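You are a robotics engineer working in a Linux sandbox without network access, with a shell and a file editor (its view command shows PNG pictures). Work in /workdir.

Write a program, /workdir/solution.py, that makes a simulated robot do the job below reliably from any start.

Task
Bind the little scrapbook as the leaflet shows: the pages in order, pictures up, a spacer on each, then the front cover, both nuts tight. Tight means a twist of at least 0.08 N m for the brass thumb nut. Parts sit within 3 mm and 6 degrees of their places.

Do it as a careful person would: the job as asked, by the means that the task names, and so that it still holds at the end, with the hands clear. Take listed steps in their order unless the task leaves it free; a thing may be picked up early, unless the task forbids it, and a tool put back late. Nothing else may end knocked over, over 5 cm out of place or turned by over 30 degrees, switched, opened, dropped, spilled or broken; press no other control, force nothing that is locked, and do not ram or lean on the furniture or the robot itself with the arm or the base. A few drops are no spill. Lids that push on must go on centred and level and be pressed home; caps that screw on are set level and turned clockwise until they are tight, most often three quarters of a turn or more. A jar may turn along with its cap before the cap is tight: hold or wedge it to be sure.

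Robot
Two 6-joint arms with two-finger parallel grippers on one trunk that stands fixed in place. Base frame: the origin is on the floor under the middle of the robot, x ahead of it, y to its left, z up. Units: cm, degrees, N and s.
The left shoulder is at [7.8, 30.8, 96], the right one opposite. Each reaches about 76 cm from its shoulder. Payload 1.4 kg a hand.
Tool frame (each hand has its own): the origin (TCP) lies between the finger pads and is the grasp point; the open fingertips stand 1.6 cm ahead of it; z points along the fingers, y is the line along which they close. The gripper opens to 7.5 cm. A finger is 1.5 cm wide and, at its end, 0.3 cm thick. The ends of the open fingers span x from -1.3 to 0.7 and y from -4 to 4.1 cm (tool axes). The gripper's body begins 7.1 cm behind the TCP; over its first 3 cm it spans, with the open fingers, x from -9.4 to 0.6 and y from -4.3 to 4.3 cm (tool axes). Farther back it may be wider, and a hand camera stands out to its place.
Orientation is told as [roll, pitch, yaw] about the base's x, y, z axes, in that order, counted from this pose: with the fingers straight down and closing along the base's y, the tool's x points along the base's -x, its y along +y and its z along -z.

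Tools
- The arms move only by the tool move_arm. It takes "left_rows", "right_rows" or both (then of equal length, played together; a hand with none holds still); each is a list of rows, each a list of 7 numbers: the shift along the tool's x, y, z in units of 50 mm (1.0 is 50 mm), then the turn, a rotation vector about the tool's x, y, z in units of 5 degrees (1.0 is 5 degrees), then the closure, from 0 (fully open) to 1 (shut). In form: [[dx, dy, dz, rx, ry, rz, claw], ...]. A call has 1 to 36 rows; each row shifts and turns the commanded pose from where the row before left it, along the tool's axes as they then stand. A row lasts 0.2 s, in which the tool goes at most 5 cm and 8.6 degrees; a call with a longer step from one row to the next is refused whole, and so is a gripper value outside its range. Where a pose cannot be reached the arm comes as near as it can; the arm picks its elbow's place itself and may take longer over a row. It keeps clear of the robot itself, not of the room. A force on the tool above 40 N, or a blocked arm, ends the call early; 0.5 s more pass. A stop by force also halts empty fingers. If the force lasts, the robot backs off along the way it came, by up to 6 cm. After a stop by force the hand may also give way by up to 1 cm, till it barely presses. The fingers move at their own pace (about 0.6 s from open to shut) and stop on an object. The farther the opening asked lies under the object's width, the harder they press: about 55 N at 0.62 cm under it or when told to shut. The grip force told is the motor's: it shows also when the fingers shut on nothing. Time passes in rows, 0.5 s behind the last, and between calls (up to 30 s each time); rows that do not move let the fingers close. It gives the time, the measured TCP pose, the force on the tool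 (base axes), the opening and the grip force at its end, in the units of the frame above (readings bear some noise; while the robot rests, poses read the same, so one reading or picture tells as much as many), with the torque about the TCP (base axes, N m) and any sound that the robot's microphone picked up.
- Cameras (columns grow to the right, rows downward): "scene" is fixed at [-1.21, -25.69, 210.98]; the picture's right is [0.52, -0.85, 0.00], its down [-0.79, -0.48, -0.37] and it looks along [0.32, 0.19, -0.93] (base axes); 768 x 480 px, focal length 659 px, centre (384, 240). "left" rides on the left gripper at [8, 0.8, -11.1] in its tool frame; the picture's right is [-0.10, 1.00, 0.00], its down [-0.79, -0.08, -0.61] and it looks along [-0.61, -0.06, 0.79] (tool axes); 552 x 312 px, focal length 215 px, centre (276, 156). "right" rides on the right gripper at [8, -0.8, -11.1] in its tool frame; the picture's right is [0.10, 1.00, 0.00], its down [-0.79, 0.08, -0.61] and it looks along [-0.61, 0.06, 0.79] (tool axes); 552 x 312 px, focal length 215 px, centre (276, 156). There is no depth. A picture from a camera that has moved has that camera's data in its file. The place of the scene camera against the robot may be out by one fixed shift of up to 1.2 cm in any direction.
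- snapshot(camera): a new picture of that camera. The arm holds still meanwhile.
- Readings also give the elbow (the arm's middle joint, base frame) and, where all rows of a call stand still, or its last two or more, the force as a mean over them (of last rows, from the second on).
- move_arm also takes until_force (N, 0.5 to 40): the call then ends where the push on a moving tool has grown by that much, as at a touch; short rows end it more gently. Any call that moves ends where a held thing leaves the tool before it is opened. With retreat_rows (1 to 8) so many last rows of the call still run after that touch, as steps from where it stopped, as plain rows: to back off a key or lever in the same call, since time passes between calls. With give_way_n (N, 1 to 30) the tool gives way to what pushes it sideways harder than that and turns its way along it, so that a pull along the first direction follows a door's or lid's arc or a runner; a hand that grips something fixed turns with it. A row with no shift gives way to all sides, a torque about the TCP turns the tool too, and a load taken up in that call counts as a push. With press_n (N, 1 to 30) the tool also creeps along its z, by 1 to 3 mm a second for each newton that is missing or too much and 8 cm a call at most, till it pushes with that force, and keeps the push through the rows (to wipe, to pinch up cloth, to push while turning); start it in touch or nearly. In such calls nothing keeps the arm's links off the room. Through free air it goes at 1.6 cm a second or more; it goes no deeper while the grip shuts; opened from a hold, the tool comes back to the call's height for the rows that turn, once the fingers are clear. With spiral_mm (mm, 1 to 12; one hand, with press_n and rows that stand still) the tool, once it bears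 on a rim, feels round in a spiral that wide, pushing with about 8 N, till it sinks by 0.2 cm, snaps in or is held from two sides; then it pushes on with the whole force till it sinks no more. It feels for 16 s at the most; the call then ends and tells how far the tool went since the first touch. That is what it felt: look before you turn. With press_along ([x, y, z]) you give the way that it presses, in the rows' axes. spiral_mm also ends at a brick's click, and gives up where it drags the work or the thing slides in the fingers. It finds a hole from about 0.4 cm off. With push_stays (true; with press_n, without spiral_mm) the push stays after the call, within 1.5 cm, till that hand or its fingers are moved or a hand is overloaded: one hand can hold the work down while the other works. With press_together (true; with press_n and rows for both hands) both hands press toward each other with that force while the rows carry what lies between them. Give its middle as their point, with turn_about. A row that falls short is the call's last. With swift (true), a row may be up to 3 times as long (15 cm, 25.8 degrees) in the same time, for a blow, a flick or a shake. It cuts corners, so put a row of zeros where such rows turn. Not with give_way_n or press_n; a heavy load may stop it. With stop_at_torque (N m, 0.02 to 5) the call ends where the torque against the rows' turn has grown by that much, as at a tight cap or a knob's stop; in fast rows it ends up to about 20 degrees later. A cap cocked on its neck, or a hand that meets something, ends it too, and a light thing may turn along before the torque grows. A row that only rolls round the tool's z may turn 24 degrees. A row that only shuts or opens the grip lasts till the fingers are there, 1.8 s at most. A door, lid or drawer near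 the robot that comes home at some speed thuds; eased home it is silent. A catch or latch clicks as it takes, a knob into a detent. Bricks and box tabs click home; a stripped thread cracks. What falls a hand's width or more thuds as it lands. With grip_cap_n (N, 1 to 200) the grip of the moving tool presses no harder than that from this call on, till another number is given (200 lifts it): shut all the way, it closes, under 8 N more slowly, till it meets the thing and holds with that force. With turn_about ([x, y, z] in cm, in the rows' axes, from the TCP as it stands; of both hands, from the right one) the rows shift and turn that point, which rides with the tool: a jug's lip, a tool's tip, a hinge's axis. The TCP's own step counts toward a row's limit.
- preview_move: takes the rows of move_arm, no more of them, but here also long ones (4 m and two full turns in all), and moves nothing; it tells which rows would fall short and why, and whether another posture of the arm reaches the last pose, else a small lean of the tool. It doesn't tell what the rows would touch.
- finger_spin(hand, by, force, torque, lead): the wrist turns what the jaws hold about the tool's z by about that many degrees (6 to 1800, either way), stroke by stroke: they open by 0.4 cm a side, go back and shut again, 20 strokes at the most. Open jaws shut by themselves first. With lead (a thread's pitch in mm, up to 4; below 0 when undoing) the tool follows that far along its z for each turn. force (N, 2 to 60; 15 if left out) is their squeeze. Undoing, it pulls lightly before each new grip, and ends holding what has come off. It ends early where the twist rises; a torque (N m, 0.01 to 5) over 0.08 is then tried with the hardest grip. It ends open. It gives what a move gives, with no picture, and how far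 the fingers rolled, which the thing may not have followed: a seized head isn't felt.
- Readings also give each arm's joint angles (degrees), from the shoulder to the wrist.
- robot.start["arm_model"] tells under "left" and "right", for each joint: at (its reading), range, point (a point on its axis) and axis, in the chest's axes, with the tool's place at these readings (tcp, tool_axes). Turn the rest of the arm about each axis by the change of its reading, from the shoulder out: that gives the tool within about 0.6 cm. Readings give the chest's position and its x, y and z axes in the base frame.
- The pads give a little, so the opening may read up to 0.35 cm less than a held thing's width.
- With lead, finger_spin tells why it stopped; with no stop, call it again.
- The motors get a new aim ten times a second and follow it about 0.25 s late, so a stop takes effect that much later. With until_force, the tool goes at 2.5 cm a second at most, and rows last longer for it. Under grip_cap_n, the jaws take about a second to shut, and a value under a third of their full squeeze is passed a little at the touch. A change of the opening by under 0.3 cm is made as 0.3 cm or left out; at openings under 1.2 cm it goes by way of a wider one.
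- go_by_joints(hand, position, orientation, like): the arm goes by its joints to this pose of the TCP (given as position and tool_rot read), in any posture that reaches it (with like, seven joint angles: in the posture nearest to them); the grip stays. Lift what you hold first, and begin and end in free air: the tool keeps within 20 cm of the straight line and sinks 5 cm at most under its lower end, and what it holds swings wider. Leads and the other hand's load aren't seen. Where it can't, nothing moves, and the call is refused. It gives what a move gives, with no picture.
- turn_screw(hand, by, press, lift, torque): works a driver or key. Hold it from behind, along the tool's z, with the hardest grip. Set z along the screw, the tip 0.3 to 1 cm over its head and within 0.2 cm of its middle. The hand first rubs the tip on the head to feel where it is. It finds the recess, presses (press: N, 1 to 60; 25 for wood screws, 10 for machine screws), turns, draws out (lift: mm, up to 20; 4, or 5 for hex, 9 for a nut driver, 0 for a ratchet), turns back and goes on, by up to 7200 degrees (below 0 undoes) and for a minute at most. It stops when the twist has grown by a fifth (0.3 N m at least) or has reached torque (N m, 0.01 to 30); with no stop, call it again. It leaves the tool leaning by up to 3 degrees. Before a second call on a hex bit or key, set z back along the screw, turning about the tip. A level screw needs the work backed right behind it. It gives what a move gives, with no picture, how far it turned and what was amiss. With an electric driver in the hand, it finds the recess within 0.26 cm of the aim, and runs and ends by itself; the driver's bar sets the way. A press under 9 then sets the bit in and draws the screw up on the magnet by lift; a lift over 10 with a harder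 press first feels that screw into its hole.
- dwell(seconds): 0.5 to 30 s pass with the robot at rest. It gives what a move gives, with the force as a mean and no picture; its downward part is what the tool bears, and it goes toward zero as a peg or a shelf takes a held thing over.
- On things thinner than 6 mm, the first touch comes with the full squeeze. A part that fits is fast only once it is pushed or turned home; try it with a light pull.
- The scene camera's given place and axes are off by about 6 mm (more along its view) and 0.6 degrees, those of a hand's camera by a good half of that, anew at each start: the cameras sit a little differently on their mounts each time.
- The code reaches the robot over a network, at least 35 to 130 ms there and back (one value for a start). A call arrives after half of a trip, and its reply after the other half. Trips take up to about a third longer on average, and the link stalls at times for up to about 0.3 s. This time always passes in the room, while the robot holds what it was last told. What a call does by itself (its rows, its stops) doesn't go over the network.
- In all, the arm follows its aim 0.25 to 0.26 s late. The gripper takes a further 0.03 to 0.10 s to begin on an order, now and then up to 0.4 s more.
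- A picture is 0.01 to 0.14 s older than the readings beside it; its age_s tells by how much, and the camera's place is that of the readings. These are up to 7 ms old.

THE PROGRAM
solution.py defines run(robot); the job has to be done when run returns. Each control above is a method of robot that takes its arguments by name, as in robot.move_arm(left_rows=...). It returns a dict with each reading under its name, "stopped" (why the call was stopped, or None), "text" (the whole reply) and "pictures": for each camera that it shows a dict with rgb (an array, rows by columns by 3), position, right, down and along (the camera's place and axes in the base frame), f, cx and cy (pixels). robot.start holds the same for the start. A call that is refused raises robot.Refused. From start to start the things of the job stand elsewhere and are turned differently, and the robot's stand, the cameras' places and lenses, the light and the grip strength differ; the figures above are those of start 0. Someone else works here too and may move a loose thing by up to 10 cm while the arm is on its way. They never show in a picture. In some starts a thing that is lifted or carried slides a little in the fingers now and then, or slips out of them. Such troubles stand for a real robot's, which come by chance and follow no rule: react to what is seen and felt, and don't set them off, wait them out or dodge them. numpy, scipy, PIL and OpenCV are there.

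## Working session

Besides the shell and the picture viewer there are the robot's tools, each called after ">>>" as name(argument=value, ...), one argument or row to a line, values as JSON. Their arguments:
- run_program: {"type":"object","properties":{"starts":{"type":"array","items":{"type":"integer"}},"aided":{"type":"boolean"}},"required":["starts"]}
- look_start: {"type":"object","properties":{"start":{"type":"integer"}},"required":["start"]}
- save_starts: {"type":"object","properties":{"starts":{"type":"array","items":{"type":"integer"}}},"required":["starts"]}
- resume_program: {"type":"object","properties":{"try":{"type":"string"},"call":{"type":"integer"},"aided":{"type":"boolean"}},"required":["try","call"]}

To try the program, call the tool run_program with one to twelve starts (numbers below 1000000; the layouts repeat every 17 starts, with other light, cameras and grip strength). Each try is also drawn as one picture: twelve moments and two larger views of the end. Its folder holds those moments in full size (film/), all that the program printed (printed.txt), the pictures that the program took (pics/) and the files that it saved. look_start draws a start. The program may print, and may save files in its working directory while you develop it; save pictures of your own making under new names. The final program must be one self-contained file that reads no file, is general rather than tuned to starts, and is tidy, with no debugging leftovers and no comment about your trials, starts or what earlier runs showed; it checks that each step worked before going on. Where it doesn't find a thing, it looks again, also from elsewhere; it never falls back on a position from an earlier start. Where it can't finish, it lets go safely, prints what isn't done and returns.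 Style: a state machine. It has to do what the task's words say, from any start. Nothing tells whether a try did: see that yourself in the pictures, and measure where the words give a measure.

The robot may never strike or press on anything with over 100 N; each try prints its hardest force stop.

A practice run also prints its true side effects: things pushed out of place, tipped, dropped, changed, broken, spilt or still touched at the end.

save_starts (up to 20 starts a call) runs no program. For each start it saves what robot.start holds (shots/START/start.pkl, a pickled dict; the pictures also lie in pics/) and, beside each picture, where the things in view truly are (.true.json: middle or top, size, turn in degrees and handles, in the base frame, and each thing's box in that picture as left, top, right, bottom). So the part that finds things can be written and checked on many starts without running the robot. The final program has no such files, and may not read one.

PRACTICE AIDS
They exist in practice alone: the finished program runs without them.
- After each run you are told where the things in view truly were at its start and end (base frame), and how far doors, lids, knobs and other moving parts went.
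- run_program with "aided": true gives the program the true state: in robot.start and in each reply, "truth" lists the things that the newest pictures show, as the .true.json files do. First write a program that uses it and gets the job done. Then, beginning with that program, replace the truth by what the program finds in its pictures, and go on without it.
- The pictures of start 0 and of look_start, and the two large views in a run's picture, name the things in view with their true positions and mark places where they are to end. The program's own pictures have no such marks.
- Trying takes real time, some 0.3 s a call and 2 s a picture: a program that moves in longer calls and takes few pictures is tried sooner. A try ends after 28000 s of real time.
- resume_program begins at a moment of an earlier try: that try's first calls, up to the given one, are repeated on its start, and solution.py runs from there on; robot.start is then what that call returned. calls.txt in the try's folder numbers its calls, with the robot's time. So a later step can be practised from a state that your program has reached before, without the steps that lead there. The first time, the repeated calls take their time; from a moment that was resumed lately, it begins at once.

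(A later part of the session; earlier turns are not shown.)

```bash
cd /workdir; cat src/a_geom.py src/b_belief.py src/c_models.py
```

```text
"""Binds the little scrapbook: four pages with a spacer on each, the front cover, two thumb nuts.

The hand cameras find everything. Models of the things are fitted to the edges in each picture,
and one Kalman filter holds the poses of the things together with the errors of the arms' readings.
A state machine picks, threads and screws, and checks each step in a picture before it goes on.
Units are cm and degrees; the turns inside pose changes are radians.
"""
import collections
import functools
import itertools

import cv2
import numpy as np
from scipy.linalg import block_diag
from scipy.ndimage import gaussian_filter1d
from scipy.spatial import ConvexHull
from scipy.spatial.transform import Rotation

# ---------------------------------------------------------------- geometry

X, Y, Z = np.eye(3)
FINGERS_DOWN = np.diag([-1.0, 1.0, -1.0])


def rotation(vector):
    return cv2.Rodrigues(np.asarray(vector, float))[0]


def turn(axis, degrees):
    return rotation(np.radians(degrees) * np.asarray(axis, float))


def pose(rot=np.eye(3), at=(0, 0, 0)):
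    matrix = np.eye(4)
    matrix[:3, :3], matrix[:3, 3] = rot, at
    return matrix


def inv(matrix):
    return pose(matrix[:3, :3].T, -matrix[:3, :3].T @ matrix[:3, 3])


def apply(matrix, points):
    return np.asarray(points, float) @ matrix[:3, :3].T + matrix[:3, 3]


def raised(matrix, height):
    return pose(at=height * Z) @ matrix


def nudge(matrix, change):
    """The pose shifted by change[:3] and turned by change[3:] about its own origin."""
    return pose(rotation(change[3:]) @ matrix[:3, :3], matrix[:3, 3] + change[:3])


def change_between(start, end):
    """The change that nudges start into end."""
    return np.r_[end[:3, 3] - start[:3, 3], Rotation.from_matrix(end[:3, :3] @ start[:3, :3].T).as_rotvec()]


def carried_to(lever):
    """Turns a change told at one point into the same motion told at the point + lever."""
    matrix = np.eye(6)
    matrix[:3, 3:] = np.cross(np.eye(3), lever).T
    return matrix


def heading(matrix):
    return np.degrees(np.arctan2(matrix[1, 0], matrix[0, 0]))


def tilt(matrix):
    return np.degrees(np.arccos(np.clip(matrix[2, 2], -1, 1)))


def unit(vectors):
    return vectors / np.maximum(np.linalg.norm(vectors, axis=-1, keepdims=True), 1e-9)


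def spread(shift, degrees):
    """Six standard deviations of a pose, from one or three each for its place and its turn."""
    return np.r_[np.broadcast_to(shift, 3), np.radians(np.broadcast_to(degrees, 3))]


# ---------------------------------------------------------------- belief

class Belief:
    """Mean and covariance of all that is estimated, in blocks of six numbers."""

    def __init__(self):
        self.mean, self.cov = np.zeros(0), np.zeros((0, 0))

    @property
    def state(self):
        return self.mean.copy(), self.cov.copy()

    @state.setter
    def state(self, state):
        self.mean, self.cov = (array.copy() for array in state)

    def add(self, deviations):
        self.mean = np.r_[self.mean, np.zeros(6)]
        self.cov = block_diag(self.cov, np.diag(np.square(deviations)))
        return slice(len(self.mean) - 6, len(self.mean))

    def loosen(self, slot, deviations):
        self.cov[slot, slot] += np.diag(np.square(deviations))

    def fade(self, slot, keep, deviations):
        """Keeps a share of what is known of a block and lets the rest go back to the given spread."""
        self.mean[slot] *= keep
        self.cov[slot] *= keep
        self.cov[:, slot] *= keep
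        self.loosen(slot, np.sqrt(1 - keep ** 2) * deviations)

    def tell(self, index, value, deviation):
        """Takes in a measurement of one number."""
        gain = self.cov[index] / (self.cov[index, index] + deviation ** 2)
        self.mean = self.mean + gain * (value - self.mean[index])
        self.cov = self.cov - np.outer(gain, self.cov[index])


class Frame:
    """An uncertain pose, told against a parent frame or, without one, against the robot's base."""

    def __init__(self, belief, parent=None, anchor=np.eye(4), deviations=np.zeros(6)):
        self.belief, self.parent, self.anchor = belief, parent, anchor
        self.slot = belief.add(deviations)

    @property
    def local(self):
        return nudge(self.anchor, self.belief.mean[self.slot])

    @property
    def pose(self):
        return self.parent.pose @ self.local if self.parent else self.local

    def motion(self, point):
        """How the frame moves, told at a point in base axes, as the belief's numbers change."""
        rows = self.parent.motion(point) if self.parent else np.zeros((6, len(self.belief.mean)))
        axes = self.parent.pose[:3, :3] if self.parent else np.eye(3)
        rows[:, self.slot] += carried_to(point - self.pose[:3, 3]) @ np.kron(np.eye(2), axes)
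        return rows

    def put(self, parent, local, deviations):
        """Forgets where the frame was and sets it anew."""
        self.parent, self.anchor = parent, local
        self.belief.fade(self.slot, 0, deviations)

    def hand_to(self, parent):
        """Keeps the frame where it is, but lets it ride with another parent from now on."""
        here = self.pose
        mix = np.eye(len(self.belief.mean))
        mix[self.slot] = np.kron(np.eye(2), parent.pose[:3, :3].T) @ (
            self.motion(here[:3, 3]) - parent.motion(here[:3, 3]))
        self.belief.cov = mix @ self.belief.cov @ mix.T
        self.parent, self.anchor = parent, inv(parent.pose) @ here
        self.belief.mean[self.slot] = 0

    def loosen(self, shift, degrees):
        self.belief.loosen(self.slot, spread(shift, degrees))


# ---------------------------------------------------------------- models
# A flat part has its origin under the middle between its holes, and y points to its hole end.

UNKNOWN = (np.nan,) * 3
COLOURS = dict(board=(68, 85, 71), table=(130, 110, 88), wood=(155, 127, 87), cradle=(123, 98, 68),
               cover=(110, 66, 42), white=(180, 174, 167), gold=(200, 168, 100), brass=(85, 60, 20),
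               blue=(95, 122, 150), yellow=(190, 163, 78), green=(116, 145, 106), pink=(175, 120, 128),
               spacer=(108, 102, 98), finger=(36, 36, 33))
HOLES = np.array([[-1.8, 0, 0], [1.8, 0, 0]])
HOLE_RADIUS, POST_RADIUS, POST_TOP, BACK_TOP = 0.3, 0.24, 3.5, 0.4
NUT_RADIUS, NUT_HEIGHT, THREAD_START, THREAD_PITCH = 0.81, 1.0, 3.37, 0.08
BOARD = (-17.5, 12.5, -42.7, 33.3)
REST_LEVEL, BOARD_LEVEL, TABLE_LEVEL = 0.0, -1.0, -1.9
BOOK_HEIGHT = 75.4
FAIR_MATCH, GOOD_MATCH, SURE_MATCH = 0.35, 0.62, 0.75
LONG_RESTS = [*itertools.product((-7.5, 1.71), (14.96, 29.46)), (1.71, -16.58)]
SHORT_RESTS = [(-8.0, -18.2 - 5.5 * row) for row in range(4)]


class Solid:
    """A convex solid, perhaps with upright holes and with rectangles printed on its level faces."""

    def __init__(self, corners, colour, holes=(), prints=(), shade=0.8):
        self.corners = np.array(corners, float)
        faces = np.unique(ConvexHull(self.corners).equations.round(7), axis=0)
        self.normals, self.offsets = faces[:, :3], -faces[:, 3]
        self.colour, self.holes, self.prints, self.shade = np.array(colour, float), holes, prints, shade

    def span(self, origin, rays):
        """Where the rays enter and leave, and by which face they enter."""
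        rate = rays @ self.normals.T
        rate[rate == 0] = 1e-12
        reach = (self.offsets - self.normals @ origin) / rate
        entries = np.where(rate < 0, reach, -np.inf)
        return entries.max(1), np.where(rate > 0, reach, np.inf).min(1), entries.argmax(1)

    def cast(self, origin, rays):
        """Which rays hit, at what depth, and the colour there."""
        near, far, face = self.span(origin, rays)
        hit = np.flatnonzero((near < far) & (near > 0))
        entry, leave = (origin + depth[hit, None] * rays[hit] for depth in (near, far))
        level, stopped = np.abs(self.normals[face[hit], 2]) > 0.9, np.ones(len(hit), bool)
        colour = np.tile(self.colour, (len(hit), 1))
        for (x0, x1, y0, y1), ink in self.prints:
            colour[level & (entry[:, 0] > x0) & (entry[:, 0] < x1) & (entry[:, 1] > y0) & (entry[:, 1] < y1)] = ink
        for middle in self.holes:
            enters, leaves = (np.hypot(*(points - middle)[:, :2].T) < HOLE_RADIUS for points in (entry, leave))
            stopped &= ~(enters & leaves)
            level &= ~enters
        colour[~level] *= self.shade
        return hit[stopped], near[hit][stopped], colour[stopped]


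def block(x0, x1, y0, y1, z0, z1, colour, **more):
    return Solid(list(itertools.product((x0, x1), (y0, y1), (z0, z1))), colour, **more)


def rod(middle, radius, z0, z1, colour, **more):
    return Solid(np.vstack([ring(middle + z * Z, radius * 1.005, 24)[:, :3] for z in (z0, z1)]), colour, **more)


def line(start, end, count):
    """Edge points along a line, each with its direction."""
    start, end = np.array(start, float), np.array(end, float)
    return np.c_[start + (np.arange(count)[:, None] + 0.5) / count * (end - start),
                 np.tile(unit(end - start), (count, 1))]


def outline(x0, x1, y0, y1, z, gap=0.55):
    corners = np.array([(x0, y0, z), (x1, y0, z), (x1, y1, z), (x0, y1, z), (x0, y0, z)])
    return np.vstack([line(a, b, int(np.ceil(np.linalg.norm(b - a) / gap))) for a, b in zip(corners, corners[1:])])


def ring(middle, radius, count):
    angle = np.linspace(0, 2 * np.pi, count, endpoint=False)
    out = np.c_[np.cos(angle), np.sin(angle), 0 * angle]
    return np.c_[middle + radius * out, np.cross(Z, out)]


def inset(rectangle, by):
    return tuple(np.add(rectangle, (by, -by, by, -by)))


class Shape:
    """Solids, the edges worth measuring on them, and upright rods whose flanks count as edges too.

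    It counts as seen where more than least_match of its edges match; tips are the ways it may lie after a fall.
    """

    def __init__(self, colour, solids, edges=(), rods=(), thickness=0.0, shiny=False, least_match=GOOD_MATCH, tips=()):
        self.colour, self.solids, self.rods = np.array(colour, float), solids, rods
        self.fixed_edges, self.thickness, self.shiny = np.vstack([np.zeros((0, 6)), *edges]), thickness, shiny
        self.least_match, self.tips = least_match, [np.eye(3), *tips]
        corners = np.vstack([solid.corners for solid in solids])
        self.low, self.high = corners.min(0), corners.max(0)
        self.middle, self.round, self.long = (self.low + self.high) / 2, self.high[0] < 1, self.low[1] < -5
        self.bounds = block(*np.c_[self.low - 0.01, self.high + 0.01].ravel(), UNKNOWN)

    def edges(self, eye):
        edges = [self.fixed_edges]
        for middle, radius, z0, z1, count in self.rods:
            toward = (eye - middle) * (1, 1, 0)
            near = min(radius / np.linalg.norm(toward), 1)
            for side in (-1, 1):
                foot = middle + radius * (near * unit(toward) + side * np.sqrt(1 - near ** 2) * np.cross(Z, unit(toward)))
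                edges.append(line(foot + z0 * Z, foot + z1 * Z, count))
        return np.vstack(edges)


def hole_rims(z):
    return [ring(middle + z * Z, HOLE_RADIUS, 10) for middle in HOLES]


def both_ways(axis, *angles):
    return [turn(axis, way * angle) for angle in angles for way in (-1, 1)]


def page_shape(colour):
    strip, leaf, frame = (-2.8, 2.8, -1.2, 0.9), (-2.8, 2.8, -10.3, -1.2), (-2.22, 2.22, -9.38, -2.14)
    return Shape(colour, [block(*strip, 0, 0.2, colour, holes=HOLES),
                          block(*leaf, 0, 0.5, colour, prints=[(frame, COLOURS['white']), (inset(frame, 0.2), UNKNOWN)])],
                 [outline(*strip, 0.2, 0.45), outline(*strip, 0, 0.45), outline(*leaf, 0.5), outline(*frame, 0.5), *hole_rims(0.2)],
                 thickness=0.2, tips=both_ways(X, 15, 30) + both_ways(Y, 18, 36))


def spacer_shape():
    strip = (-2.8, 2.8, -0.85, 0.85)
    return Shape(COLOURS['spacer'], [block(*strip, 0, 0.3, COLOURS['spacer'], holes=HOLES)],
                 [outline(*strip, 0.3, 0.35), outline(*strip, 0, 0.35), *hole_rims(0.3)],
                 thickness=0.3, tips=both_ways(X, 30, 60, 88) + both_ways(Y, 15, 30))


def front_shape():
    brown, cover, frame = COLOURS['cover'], (-2.9, 2.9, -10.5, 1.0), (-1.645, 1.645, -9.14, -2.65)
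    prints = [(frame, COLOURS['gold']), (inset(frame, 0.1), brown), ((-2.9, 2.9, -1.14, -1.08), np.multiply(brown, 0.5))]
    return Shape(brown, [block(*cover, 0, 0.4, brown, holes=HOLES, prints=prints)],
                 [outline(*cover, 0.4), outline(*cover, 0), outline(*frame, 0.4), line((-2.9, -1.08, 0.4), (2.9, -1.08, 0.4), 10),
                  *hole_rims(0.4)], thickness=0.4, tips=both_ways(X, 15, 30) + both_ways(Y, 18, 36))


def nut_shape():
    centre = np.zeros(3)
    return Shape(COLOURS['brass'], [rod(centre, NUT_RADIUS, 0.05, NUT_HEIGHT, COLOURS['brass'], shade=0.6)],
                 [ring(0.05 * Z, NUT_RADIUS, 24), ring(NUT_HEIGHT * Z, NUT_RADIUS, 24)],
                 rods=[(centre, NUT_RADIUS, 0.15, NUT_HEIGHT - 0.1, 4)], thickness=NUT_HEIGHT,
                 tips=[turn(turn(Z, way) @ X, angle) for angle, step in ((40, 60), (90, 30)) for way in range(0, 6 * step, step)])


def crown_shape():
    """A nut over the book: its flank mirrors the cover, so that only the rim of its top can be relied on."""
    return Shape(COLOURS['brass'], [rod(np.zeros(3), NUT_RADIUS, 0.05, NUT_HEIGHT, COLOURS['brass'], shade=np.nan)],
                 [ring(NUT_HEIGHT * Z, NUT_RADIUS, 32)], thickness=NUT_HEIGHT, least_match=FAIR_MATCH)


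def back_shape():
    cover, sheet = (-2.9, 2.9, -10.5, 1.0), (-2.627, 2.627, -10.238, -1.09)
    return Shape(COLOURS['white'], [block(*cover, 0, BACK_TOP, COLOURS['cover'], prints=[(sheet, COLOURS['white'])])],
                 [outline(*cover, BACK_TOP), outline(*sheet, BACK_TOP)], least_match=FAIR_MATCH)


def cradle_shape():
    cradle = (-3.4, 3.4, -11.0, 1.5)
    solids, edges = [block(*cradle, BOARD_LEVEL, 0, COLOURS['cradle'])], [outline(*cradle, 0)]
    for x, y, (wide, long) in itertools.product(cradle[:2], cradle[2:], ((2.14, 0.435), (0.435, 2.14))):
        stop = (*sorted((x, x - np.sign(x) * wide)), *sorted((y, y - np.sign(y) * long)))
        solids.append(block(*stop, 0, 0.3, COLOURS['wood']))
        edges.append(outline(*stop, 0.3))
    return Shape(COLOURS['cradle'], solids, edges, least_match=FAIR_MATCH)


def posts_shape():
    top = POST_TOP - 0.08
    return Shape(COLOURS['brass'], [rod(foot, POST_RADIUS, BACK_TOP, top, COLOURS['brass'], shade=1) for foot in HOLES],
                 [ring(foot + top * Z, POST_RADIUS, 8) for foot in HOLES],
                 rods=[(foot, POST_RADIUS, BACK_TOP + 0.2, top - 0.1, 10) for foot in HOLES], shiny=True, least_match=FAIR_MATCH)


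def board_shape():
    """The work board that carries the cradle, and the table round it."""
    return Shape(COLOURS['board'],
                 [block(*BOARD, TABLE_LEVEL, BOARD_LEVEL, COLOURS['wood'], prints=[(BOARD, COLOURS['board'])]),
                  block(*inset(BOARD, -20), TABLE_LEVEL - 1, TABLE_LEVEL, COLOURS['table'])],
                 [outline(*BOARD, BOARD_LEVEL, 1.5)], least_match=FAIR_MATCH)


def rests_shape():
    """The pairs of wooden blocks on which the flat parts are laid out."""
    tops = [(x - 1.91, x + 1.91, y + by - 0.41, y + by + 0.41) for x, y in LONG_RESTS for by in (-1.825, -8.235)]
    tops += [(x + by - 0.31, x + by + 0.31, y - 0.51, y + 0.51) for x, y in SHORT_RESTS for by in (-0.9, 0.9)]
    return Shape(COLOURS['wood'], [block(*top, BOARD_LEVEL, REST_LEVEL, COLOURS['wood'], shade=0.4) for top in tops],
                 [outline(*top, REST_LEVEL, 1.1) for top in tops])


def finger_shape(side):
    """One finger, with its pad in the plane y = 0 of the tool's axes."""
    tip = np.array([(0.7, 0, 1.25), (0.25, 0, 1.68), (-0.5, 0, 1.68), (-4.4, 0, -2.4), (0.7, 0, -2.4),
                    (0.7, 0.14, 1.25), (0.7, 0.95, -2.4), (-4.4, 0.95, -2.4)]) * (1, side, 1)
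    root = np.array([(0.9, -0.1, -1.6), (-3.9, -0.1, -1.6), (0.9, 1.0, -1.6), (-3.9, 1.0, -1.6),
                     (1.2, -0.1, -7), (-9.4, -0.1, -7), (1.2, 2.8, -7), (-9.4, 2.8, -7)]) * (1, side, 1)
    return Shape(COLOURS['finger'], [Solid(tip, COLOURS['finger'], shade=1), Solid(root, UNKNOWN)],
                 [line(tip[a], tip[b], count) for a, b, count in ((0, 1, 3), (1, 2, 3), (2, 3, 24), (5, 6, 20))])


def palm_shape():
    return Shape(UNKNOWN, [block(-10, 1.2, -7, 7, -10, -5.2, UNKNOWN), block(-9, 1.2, -4.5, 4.5, -22, -10, UNKNOWN)])


NUT, CROWN = nut_shape(), crown_shape()


class Body:
    """A shape that rides with a frame."""

    def __init__(self, name, shape, frame, offset=np.eye(4)):
        self.name, self.shape, self.frame, self.offset = name, shape, frame, offset

    @property
    def pose(self):
        return self.frame.pose @ self.offset

    @property
    def middle(self):
        return apply(self.pose, self.shape.middle)
```

```bash
cd /workdir; cat src/d_vision.py src/e_arm.py
```

```text
# ---------------------------------------------------------------- pictures

def told_pose(picture):
    axes = np.c_[picture['right'], picture['down'], picture['along']]
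    return pose(Rotation.from_matrix(axes).as_matrix(), picture['position'])


class View:
    """A picture, the frame of its camera, and the gain that takes the models' colours to its own."""

    def __init__(self, picture, camera):
        self.rgb, self.camera, self.gain = picture['rgb'].astype(np.float32), camera, np.ones(3)
        self.focus, self.centre = picture['f'], np.array([picture['cx'], picture['cy']]) - 0.5
        self.size = np.array(self.rgb.shape[1::-1])
        self.follow()

    def follow(self):
        self.pose = self.camera.pose
        self.eye = self.pose[:3, 3]

    def grid(self, step):
        return np.stack(np.meshgrid(*(np.arange(step // 2, size, step) for size in self.size)), -1).reshape(-1, 2)

    def rays(self, pixels):
        return np.c_[(pixels - self.centre) / self.focus, np.ones(len(pixels))] @ self.pose[:3, :3].T

    def project(self, points, camera=None):
        seen = apply(inv(self.pose if camera is None else camera), points)
        return self.centre + self.focus * seen[..., :2] / np.maximum(seen[..., 2:], 1e-3), seen[..., 2]

    def inside(self, pixels):
        return ((pixels > 4) & (pixels < self.size - 5)).all(-1)

    def sample(self, pixels):
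        pixels = pixels.astype(np.float32)
        return cv2.remap(self.rgb, pixels[..., 0], pixels[..., 1], cv2.INTER_CUBIC, borderMode=cv2.BORDER_REPLICATE)

    def cast(self, bodies, pixels):
        """What the models show at the pixels: depth, colour and the index of the body."""
        rays = self.rays(pixels.reshape(-1, 2))
        depth, colour, owner = np.full(len(rays), np.inf), np.full(rays.shape, np.nan), np.full(len(rays), -1)
        for index, body in enumerate(bodies):
            into = inv(body.pose)
            origin, local = apply(into, self.eye), rays @ into[:3, :3].T
            near, far, _ = body.shape.bounds.span(origin, local)
            close = np.flatnonzero((near < far) & (far > 0))
            for solid in body.shape.solids if len(close) else ():
                hit, reach, paint = solid.cast(origin, local[close])
                front = reach < depth[close[hit]]
                hit = close[hit[front]]
                depth[hit], colour[hit], owner[hit] = reach[front], paint[front], index
        return depth, colour, owner

    def balance(self, bodies):
        """Sets the gain from where the models expect the board, or else from all known colours."""
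        pixels = self.grid(8)
        expected, seen = self.cast(bodies, pixels)[1], self.rgb[pixels[:, 1], pixels[:, 0]]
        board = (expected == COLOURS['board']).all(1)
        use = board if board.sum() > 60 else np.isfinite(expected).all(1)
        if use.any():
            self.gain = np.median(seen[use] / expected[use], axis=0)

    def rates(self, points, normals, about):
        """How the points move along their normals, in pixels, as their body is nudged about a point."""
        seen = apply(inv(self.pose), points)
        shift = np.c_[normals, -(normals * seen[:, :2]).sum(1) / seen[:, 2]] @ self.pose[:3, :3].T
        shift *= self.focus / seen[:, 2:]
        return np.c_[shift, np.cross(points - about, shift)]


class Edges:
    """Edge points of one body, and the pixels at which a picture shows them."""

    def __init__(self, body, local, normals, found, trust):
        self.body, self.local, self.normals, self.found, self.trust = body, local, normals, found, trust

    def misses(self, view):
        return ((self.found - view.project(apply(self.body.pose, self.local))[0]) * self.normals).sum(1)

    def match(self, view):
        """The share of the edge points that the picture shows where the model has them."""
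        return np.mean((self.trust > 0.25) & (np.abs(self.misses(view)) < 1.0))

    def equations(self, view, tolerance):
        """Robust normal equations for the belief's numbers, damped by what a model can be trusted to."""
        place = self.body.pose
        misses, rates = self.misses(view), view.rates(apply(place, self.local), self.normals, place[:3, 3])
        weighted = rates.T * (self.trust / (1 + (misses / tolerance) ** 2) ** 2 / max(0.5, tolerance / 2) ** 2)
        damping = np.linalg.inv(np.eye(6) + weighted @ rates * spread(0.015, 0.1) ** 2)
        motion = self.body.frame.motion(place[:3, 3]) - view.camera.motion(place[:3, 3])
        return motion.T @ damping @ weighted @ rates @ motion, motion.T @ damping @ weighted @ misses


def visible_edges(view, bodies, wanted):
    """The edge points of the wanted bodies that nothing hides: body index, place on it, pixel, normal, depth."""
    groups = []
    for body in wanted:
        place = body.pose
        edges = body.shape.edges(apply(inv(place), view.eye))
        pixels, depth = view.project(apply(place, edges[:, :3]))
        along = unit(view.project(apply(place, edges[:, :3] + 0.01 * edges[:, 3:]))[0] - pixels)
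        groups.append((np.full(len(edges), bodies.index(body)), edges[:, :3], pixels, along @ [[0, 1], [-1, 0]], depth))
    who, local, pixels, normals, depth = map(np.concatenate, zip(*groups))
    shown = (depth > 2) & view.inside(pixels)
    shown[shown] = view.cast(bodies, pixels[shown])[0] > depth[shown] - 0.12
    return who[shown], local[shown], pixels[shown], normals[shown], depth[shown]


ACROSS = np.arange(-3.75, 4, 0.5)
RUNS, EVEN_LIGHT = 5, 0.0006


def expected_runs(view, bodies, covers, who, pixels, normals, distance):
    """The runs of one colour that the models show across each edge point, and how far they can be relied on.

    Three more runs, a red, a green and a blue one, stand for a background whose colour is not known.
    """
    depth, colour, owner = (array.reshape(len(who), len(ACROSS), *array.shape[1:]) for array in
                            view.cast(bodies + covers, pixels[:, None] + ACROSS[:, None] * normals[:, None]))
    own, middle = owner == who[:, None], len(ACROSS) // 2
    free = np.isnan(colour).any(2) | ((owner >= len(bodies)) & ~own)
    hidden = free & ~own & (depth < distance[:, None] - 0.6)
    colour = np.where(free[..., None], 0, colour * view.gain)
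    steps = np.abs(np.diff(colour, axis=1)).sum(2)
    run = np.cumsum(np.pad(steps > 0, ((0, 0), (1, 0))), axis=1)
    breaks = hidden[:, 1:] | hidden[:, :-1] | ((steps > 0) & ~own[:, 1:] & ~own[:, :-1])
    cuts = np.cumsum(np.pad(breaks, ((0, 0), (1, 0))), axis=1)
    run += RUNS // 2 - run[:, [middle]] + 1
    sure = (cuts == cuts[:, [middle]]) & (run >= 0) & (run < RUNS) & ~hidden
    window = np.clip(1 - 3 * gaussian_filter1d(1.0 - sure, 1.5, axis=1), 0, 1)
    usable = (steps[:, middle - 1] > 15 * view.gain.mean()) & (window[:, middle - 1:middle + 1].min(1) > 0.6)
    window *= np.exp(-0.5 * (ACROSS / np.where(free, 1.8, 2.6)) ** 2)
    runs = ((run[:, None] == np.arange(RUNS)[:, None]) & sure[:, None])[..., None] * colour[:, None]
    runs = np.concatenate([runs, 100.0 * (free & sure)[:, None, :, None] * np.eye(3)[:, None]], axis=1)
    return gaussian_filter1d(runs, 1.5, axis=2, mode='nearest'), window, usable & own[:, middle - 1:middle + 1].any(1)


def measure_edges(view, bodies, covers, wanted, reach):
    """Slides the models' colours along each edge's normal, up to reach pixels, to where they fit best.

    Each run of colour takes its own brightness, as shadows fall unevenly; on brass, brightness is left out.
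    """
    who, local, pixels, normals, depth = visible_edges(view, bodies + covers, wanted)
    if not len(who):
        return []
    runs, window, usable = expected_runs(view, bodies, covers, who, pixels, normals, depth)
    if not usable.any():
        return []
    who, local, pixels, normals, runs, window = (array[usable] for array in (who, local, pixels, normals, runs, window))
    shifts = np.arange(-2 * reach, 2 * reach + 1) / 2
    spots = pixels[:, None] + np.arange(ACROSS[0] - reach, ACROSS[-1] + reach + 0.1, 0.5)[:, None] * normals[:, None]
    sideways = (normals @ [[0, 1], [-1, 0]])[:, None]
    seen = gaussian_filter1d(sum(view.sample(spots + k * sideways) for k in (-0.9, 0, 0.9)) / 3, 0.7, axis=1)
    seen = np.lib.stride_tricks.sliding_window_view(seen, len(ACROSS), axis=1).swapaxes(2, 3)
    glare = np.array([body.shape.shiny * unit(body.shape.colour * view.gain) if body.shape.shiny else 0 * Z
                      for body in bodies + covers])[who, None, None]
    share = (window / window.sum(1, keepdims=True))[:, None, :, None]

    def prepared(profiles):
        profiles = profiles - glare * (profiles * glare).sum(3, keepdims=True)
        level = (profiles * share).sum(2, keepdims=True)
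        return ((profiles - 0.75 * level) * np.sqrt(share)).reshape(*profiles.shape[:2], -1), (level ** 2).sum((2, 3))

    (runs, brightness), (seen, level) = prepared(runs), prepared(seen)
    present = (brightness > 1) & (np.arange(RUNS + 3) < RUNS)
    link = np.diff(np.eye(RUNS + 3), axis=0) * (present[:, 1:] & present[:, :-1])[..., None]
    stiffness = EVEN_LIGHT * (np.sqrt(brightness) * present).sum(1)[:, None, None] ** 2 * link.swapaxes(1, 2) @ link
    stiffness += 1e-3 * np.eye(RUNS + 3)
    overlap, power = seen @ runs.swapaxes(1, 2), (seen ** 2).sum(2)
    left = power - ((overlap @ np.linalg.inv(runs @ runs.swapaxes(1, 2) + stiffness)) * overlap).sum(2)
    contrast = np.maximum(power - 0.25 ** 2 * level, 0)
    likeness = (contrast - left) / (contrast + 6 * view.gain.mean() ** 2)
    each, best = np.arange(len(who)), np.clip((likeness - 0.15 * (shifts / reach) ** 2).argmax(1), 1, len(shifts) - 2)
    before, peak, after = (likeness[each, best + k] for k in (-1, 0, 1))
    shift = shifts[best] + 0.5 * np.clip(0.5 * (before - after) / np.minimum(before - 2 * peak + after, -1e-6), -1, 1)
    found, trust = pixels + shift[:, None] * normals, np.clip((peak - 0.4) / 0.4, 0, 1)
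    groups = [(body, who == (bodies + covers).index(body)) for body in wanted]
    return [Edges(body, local[mine], normals[mine], found[mine], trust[mine]) for body, mine in groups if mine.sum() >= 8]


def colour_features(rgb):
    logs = np.log(np.maximum(rgb, 0) + 4)
    return np.stack([logs[..., 0] - logs[..., 1], logs[..., 2] - logs[..., 1], logs.mean(-1)], -1)


def colour_likeness(rgb, shape):
    """From 0 to 1, how much colours are like a shape's own. Brass mirrors its surroundings, so it gets more leeway."""
    unlike = (colour_features(rgb) - colour_features(shape.colour)) / ((0.2, 0.4, 0.7) if shape.round else (0.13, 0.15, 0.4))
    return np.exp(-0.5 * (unlike ** 2).sum(-1))


def colour_pattern(shape, gap, size):
    """Seen from above about its middle: where a shape has its own colour, and a rim where it has not."""
    offsets = (np.arange(size) - size // 2) * gap
    points = shape.middle + np.stack(np.meshgrid(offsets, offsets, [0]), -1).reshape(-1, 3)
    eye, depth, colour = shape.middle + 1000 * Z, np.full(len(points), np.inf), np.zeros(points.shape)
    for solid in shape.solids:
        hit, reach, paint = solid.cast(eye, points - eye)
        front = reach < depth[hit]
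        depth[hit[front]], colour[hit[front]] = reach[front], paint[front]
    own = (colour == shape.colour).all(1).reshape(size, size).astype(np.float32)
    near = cv2.dilate(own, cv2.getStructuringElement(cv2.MORPH_ELLIPSE, (2 * round(0.9 / gap) + 1,) * 2))
    return own, (near - own) * np.isfinite(colour).all(1).reshape(size, size).astype(np.float32)


def colour_guesses(view, shape, plane, zone, hidden, count):
    """Places in a zone of a level plane at which the picture has the shape's colour pattern, best first.

    Each is given as the poses that it may mean: a long shape may lie either way round.
    """
    gap = 0.2 if shape.round else 0.25
    xs, ys = np.arange(*zone[:2], gap), np.arange(*zone[2:], gap)
    pixels, depth = view.project(apply(plane, np.stack(np.meshgrid(xs, ys, [0]), -1)[:, :, 0]))
    free = view.inside(pixels) & (depth > 2) & (depth < 70)
    free[free] = ~hidden(pixels[free], depth[free])
    alike, free = (colour_likeness(view.sample(pixels) / view.gain, shape) * free).astype(np.float32), free.astype(np.float32)
    size = 2 * round((np.linalg.norm((shape.high - shape.low)[:2]) / 2 + 1) / gap) + 1
    pattern, best, angles = colour_pattern(shape, gap, size), np.zeros(free.shape), np.zeros(free.shape)
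    for angle in [0] if shape.round else range(0, 360, 10):
        spin, shares = cv2.getRotationMatrix2D((size // 2, size // 2), -angle, 1), []
        for mask in pattern:
            mask = cv2.warpAffine(mask, spin, (size, size)) / mask.sum()
            total, shown = (cv2.filter2D(image, -1, mask, borderType=cv2.BORDER_CONSTANT) for image in (alike, free))
            shares.append(total / np.maximum(shown, 0.7))
        score = shares[0] - shares[1]
        angles[score > best] = angle
        best = np.maximum(best, score)
    guesses = []
    while len(guesses) < count and best.max() > 0.2:
        row, column = np.unravel_index(best.argmax(), best.shape)
        guesses.append([plane @ pose(turn(Z, angles[row, column] + half), (xs[column], ys[row], 0))
                        @ pose(at=-shape.middle * (1, 1, 0)) for half in ((0, 180) if shape.long else (0,))])
        cv2.circle(best, (int(column), int(row)), round(1.6 / gap), 0, -1)
    return guesses


# ---------------------------------------------------------------- arms
# Joints here: swing, shoulder, elbow, wrist pitch, wrist side, roll.

SHOULDERS = dict(left=np.array([6.0, 30.0, 96.0]), right=np.array([6.0, -30.0, 96.0]))
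SHOULDER_OUT, UPPER_ARM, FOREARM, STRAIGHT_ELBOW, WRIST_LINK = 2.0, 26.4, 25.224, 13.76, 7.4
WRIST_TO_TCP = np.array([4.4, 0, 16.6])
JOINT_LOW, JOINT_HIGH = np.array([-110, -40, 18, -90, -85, -120]), np.array([110, 110, 150, 90, 85, 120])
FRICTION = np.array([0.25, 1.0, 0.7, 0.9, 0.5, 0.5])
LEAST_STROKE = np.array([1.2, 2.8, 2.5, 2.5, 1.8, 1.8])
SLACK = spread(0.22, 0.35)
ROW_UNITS = spread(5, 5)
OPEN = 7.5


def tool_at(shoulder, joints):
    swing, upper, elbow, wrist, side, roll = joints
    pitch = 180 - upper - elbow - wrist
    links, angles = [UPPER_ARM, FOREARM, WRIST_LINK], np.radians([upper, upper + elbow - STRAIGHT_ELBOW, 180 - pitch])
    plane = turn(Z, swing)
    rot = plane @ turn(Y, -pitch) @ turn(X, side) @ turn(Z, roll) @ FINGERS_DOWN
    return pose(rot, shoulder + plane @ (SHOULDER_OUT + links @ np.sin(angles), 0, links @ np.cos(angles))
                + rot @ WRIST_TO_TCP)


def joints_at(shoulder, tool):
    """The joint angles for a pose of the tool. Beyond reach, the elbow's angle falls below straight."""
    wrist = tool[:3, 3] - tool[:3, :3] @ WRIST_TO_TCP - shoulder
    swing = np.degrees(np.arctan2(wrist[1], wrist[0]))
    rot = turn(Z, -swing) @ tool[:3, :3] @ FINGERS_DOWN
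    pitch, side, roll = np.arctan2(-rot[0, 2], rot[2, 2]), np.arcsin(-rot[1, 2]), np.arctan2(rot[1, 0], rot[1, 1])
    out = np.hypot(*wrist[:2]) - SHOULDER_OUT - WRIST_LINK * np.sin(pitch)
    up = wrist[2] + WRIST_LINK * np.cos(pitch)
    cosine = (out ** 2 + up ** 2 - UPPER_ARM ** 2 - FOREARM ** 2) / (2 * UPPER_ARM * FOREARM)
    bend = np.arccos(max(cosine, -1)) if cosine < 1 else 1 - cosine
    upper = np.arctan2(out, up) - np.arctan2(FOREARM * np.sin(bend), UPPER_ARM + FOREARM * np.cos(bend))
    upper, bend, pitch, side, roll = np.degrees([upper, bend, pitch, side, roll])
    elbow = bend + STRAIGHT_ELBOW
    return np.array([swing, upper, elbow, 180 - pitch - upper - elbow, side, roll])


def joint_room(joints):
    """The degrees that the joints have to spare. For the stretched arm, each cm to spare counts as four."""
    return min((joints - JOINT_LOW).min(), (JOINT_HIGH - joints).min(), 26 * np.radians(joints[2] - STRAIGHT_ELBOW) ** 2)


class Setback(Exception):
    """A step did not work."""


class Stopped(Setback):
    """A move ended early."""


class Arm:
    """One arm. As a frame it is where the tool truly is: the readings plus their estimated errors."""

    def __init__(self, robot, belief, name):
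        self.robot, self.belief, self.name, self.shoulder = robot, belief, name, SHOULDERS[name]
        self.offsets, self.slack = belief.add([1.0, 1.5, 2.0, 3.0, 3.0, 3.0]), belief.add(SLACK)
        self.joints = self.aim = self.command = self.rows_unconfirmed = self.reply = None
        self.droop, self.practice, self.opening, self.fingers_found = np.zeros(6), 0, OPEN, False
        self.take_reply(robot.start)
        self.lose_aim()
        mount = inv(tool_at(self.shoulder, self.joints)) @ told_pose(robot.start['pictures'][name])
        self.camera = Frame(belief, self, mount, spread(0.2, 0.35))
        self.fingers = [Body('finger', finger_shape(side), self) for side in (-1, 1)]
        self.palm = Body('palm', palm_shape(), self)

    @property
    def pose(self):
        return self.pose_for(self.joints)

    def pose_for(self, joints):
        return nudge(tool_at(self.shoulder, joints + self.belief.mean[self.offsets]), self.belief.mean[self.slack])

    def joints_for(self, tool):
        return joints_at(self.shoulder, nudge(tool, -self.belief.mean[self.slack])) - self.belief.mean[self.offsets]

    def room(self, tool):
        """How many degrees the joints have to spare at a pose; below zero it is out of reach."""
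        return min(joint_room(self.joints_for(tool)), joint_room(joints_at(self.shoulder, tool)))

    def motion(self, point):
        here, rows = self.pose, np.zeros((6, len(self.belief.mean)))
        rows[:, self.slack] = np.eye(6)
        for index, step in enumerate(np.eye(6) * 0.01):
            change = (self.pose_for(self.joints + step) - here) / 0.01
            spin = change[:3, :3] @ here[:3, :3].T
            rows[:, self.offsets.start + index] = *change[:3, 3], spin[2, 1], spin[0, 2], spin[1, 0]
        return carried_to(point - here[:3, 3]) @ rows

    @property
    def width(self):
        return self.reply[self.name + '_width']

    def covers(self):
        """The bodies of the hand, as they stand now."""
        for side, finger in zip((-1, 1), self.fingers):
            finger.offset = pose(at=side * self.width / 2 * Y)
        return [*self.fingers, self.palm]

    def take_reading(self, tool):
        if self.joints is not None:
            change = change_between(tool_at(self.shoulder, self.joints), tool)
            moved = np.linalg.norm(change * (1, 1, 1, 20, 20, 20))
            self.belief.fade(self.slack, np.exp(-moved / 40 - min(moved, 0.3) / 4), SLACK)
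        self.joints = joints_at(self.shoulder, tool)

    def take_reply(self, reply):
        self.reply = reply
        rot = Rotation.from_euler('xyz', reply[self.name + '_tool_rot'], degrees=True).as_matrix()
        self.take_reading(pose(rot @ FINGERS_DOWN, reply[self.name + '_position']))

    def photograph(self):
        picture = self.robot.snapshot(camera=self.name)['pictures'][self.name]
        self.take_reading(told_pose(picture) @ inv(self.camera.anchor))
        return View(picture, self.camera)

    def lose_aim(self):
        """At the start and after a stop, the arm's aim is only known to lie near where it stands."""
        self.aim, self.command, self.rows_unconfirmed = self.joints, tool_at(self.shoulder, self.joints), np.inf

    def confirm_aim(self, after_rows=0):
        """Gives the aim as an absolute pose, since rows add up with small errors. For free air only."""
        if self.rows_unconfirmed <= after_rows:
            return
        angles = Rotation.from_matrix(self.command[:3, :3] @ FINGERS_DOWN).as_euler('xyz', degrees=True)
        try:
            self.take_reply(self.robot.go_by_joints(
                hand=self.name, position=self.command[:3, 3].tolist(), orientation=angles.tolist(),
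                like=list(self.reply[self.name + '_joint angles'])))
            self.rows_unconfirmed = 0
        except self.robot.Refused:
            pass

    def play(self, aims, openings=None, **options):
        """Moves through joint aims, a row for each, or more rows where a step is too long for one."""
        rows = []
        for aim, self.opening in zip(aims, openings or [self.opening] * len(aims)):
            change = change_between(self.command, tool_at(self.shoulder, aim))
            count = int(max(np.linalg.norm(change[:3]) / 4, np.degrees(np.linalg.norm(change[3:])) / 8.2)) + 1
            for share in np.arange(1, count + 1) / count:
                tool = tool_at(self.shoulder, self.aim + share * (aim - self.aim))
                row = np.round(change_between(np.eye(4), inv(self.command) @ tool) / ROW_UNITS, 3) * (aim != self.aim).any()
                self.command = self.command @ nudge(np.eye(4), row * ROW_UNITS)
                rows.append([*row.tolist(), float(1 - self.opening / OPEN)])
            self.aim = aim
        self.rows_unconfirmed += len(rows)
        for first in range(0, len(rows), 36):
            self.take_reply(self.robot.move_arm(**{self.name + '_rows': rows[first:first + 36]}, **options))
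            if self.reply['stopped'] or 'out of reach' in self.reply['text']:
                self.lose_aim()
                if 'left the tool' in self.reply['text']:
                    self.opening = min(self.width + 2, OPEN)
                raise Stopped(f"the {self.name} arm stopped: {self.reply['stopped'] or 'out of reach'}")

    def grip(self, force):
        self.play([self.aim], [0], grip_cap_n=force)

    def release(self, opening):
        """Stops pressing on what the hand holds, then opens."""
        self.play([self.joints + self.droop] * 2, [self.opening, opening])

    def within_reach(self, tool):
        """The pose, drawn toward the shoulder as far as the elbow needs it."""
        inward = unit((self.shoulder - tool[:3, 3]) * (1, 1, 0))
        while min(self.joints_for(tool)[2], joints_at(self.shoulder, tool)[2]) < JOINT_LOW[2] + 4:
            tool = pose(at=0.2 * inward) @ tool
        return tool

    def route(self, start, end, step):
        """Joint angles along a straight way of the TCP."""
        first, last = self.joints_for(start), self.joints_for(end)
        change = change_between(start, end)
        count = int(max(np.linalg.norm(change[:3]) / step, np.abs(last - first)[5] / 7)) + 1
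        return [self.joints_for(self.within_reach(pose(self.pose_for(first + share * (last - first))[:3, :3],
                                                       start[:3, 3] + share * change[:3])))
                for share in np.arange(1, count + 1) / count]

    def travel(self, tool, height, opening=None):
        """Goes to a pose, with the TCP no lower than height between the way up and the way down."""
        here = self.pose
        up, over = (self.within_reach(raised(end, max(0, height - end[2, 3]))) for end in (here, tool))
        route = self.route(here, up, 1.5) + self.route(up, over, 3.0) + self.route(over, tool, 1.5)
        self.practice = 0
        self.play([joints + self.droop for joints in route], opening and [opening] * len(route))

    def rise(self, height):
        """Goes straight up to a height, if it is lower."""
        self.travel(self.within_reach(raised(self.pose, max(0, height - self.pose[2, 3]))), 0)
        self.confirm_aim()

    def approach(self, tool):
        """Backs off and comes down on a pose, always in the same way, so that the joints' friction repeats."""
        if self.room(tool) < -1:
            raise Setback(f'a pose is beyond the {self.name} arm')
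        goal = self.joints_for(tool)
        stroke = goal - self.joints_for(self.within_reach(raised(tool, 2.0)))
        way = np.where(stroke < -0.05, -1, 1)
        stroke = way * np.maximum(np.abs(stroke), LEAST_STROKE)
        aim = goal + self.droop + way * FRICTION
        self.play([aim - share * stroke for share in (0.5, 1, 1, 0.8, 0.6, 0.4, 0.2, 0)])
        self.learn_droop(tool)

    def learn_droop(self, tool):
        """Corrects later aims by how far the joints have stayed short of a pose; the more tries at a place, the less."""
        self.practice += 1
        self.droop = np.clip(self.droop + max(0.3, 0.7 / self.practice) * (self.joints_for(tool) - self.joints), -2, 2)

    def glide(self, tools, grip=None, **options):
        """Follows a smooth way, each joint aimed ahead by its friction. With grip, the fingers shut first."""
        goals = np.array([self.joints] + [self.joints_for(tool) for tool in tools])
        aims = list(goals[1:] + self.droop + np.clip(np.diff(goals, axis=0) / 0.15, -1, 1) * FRICTION)
        if grip:
            self.play([self.aim] + aims, [0] * len(goals), grip_cap_n=grip, **options)
        else:
            self.play(aims, **options)

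    def shift(self, motion, rows=3, **options):
        """Adds a small motion, told in base axes as a change of the tool's pose, to the present aim."""
        here = self.pose
        start = self.joints_for(here)
        self.play([self.aim + self.joints_for(nudge(here, share * motion)) - start
                   for share in np.arange(1, rows + 1) / rows], **options)
```

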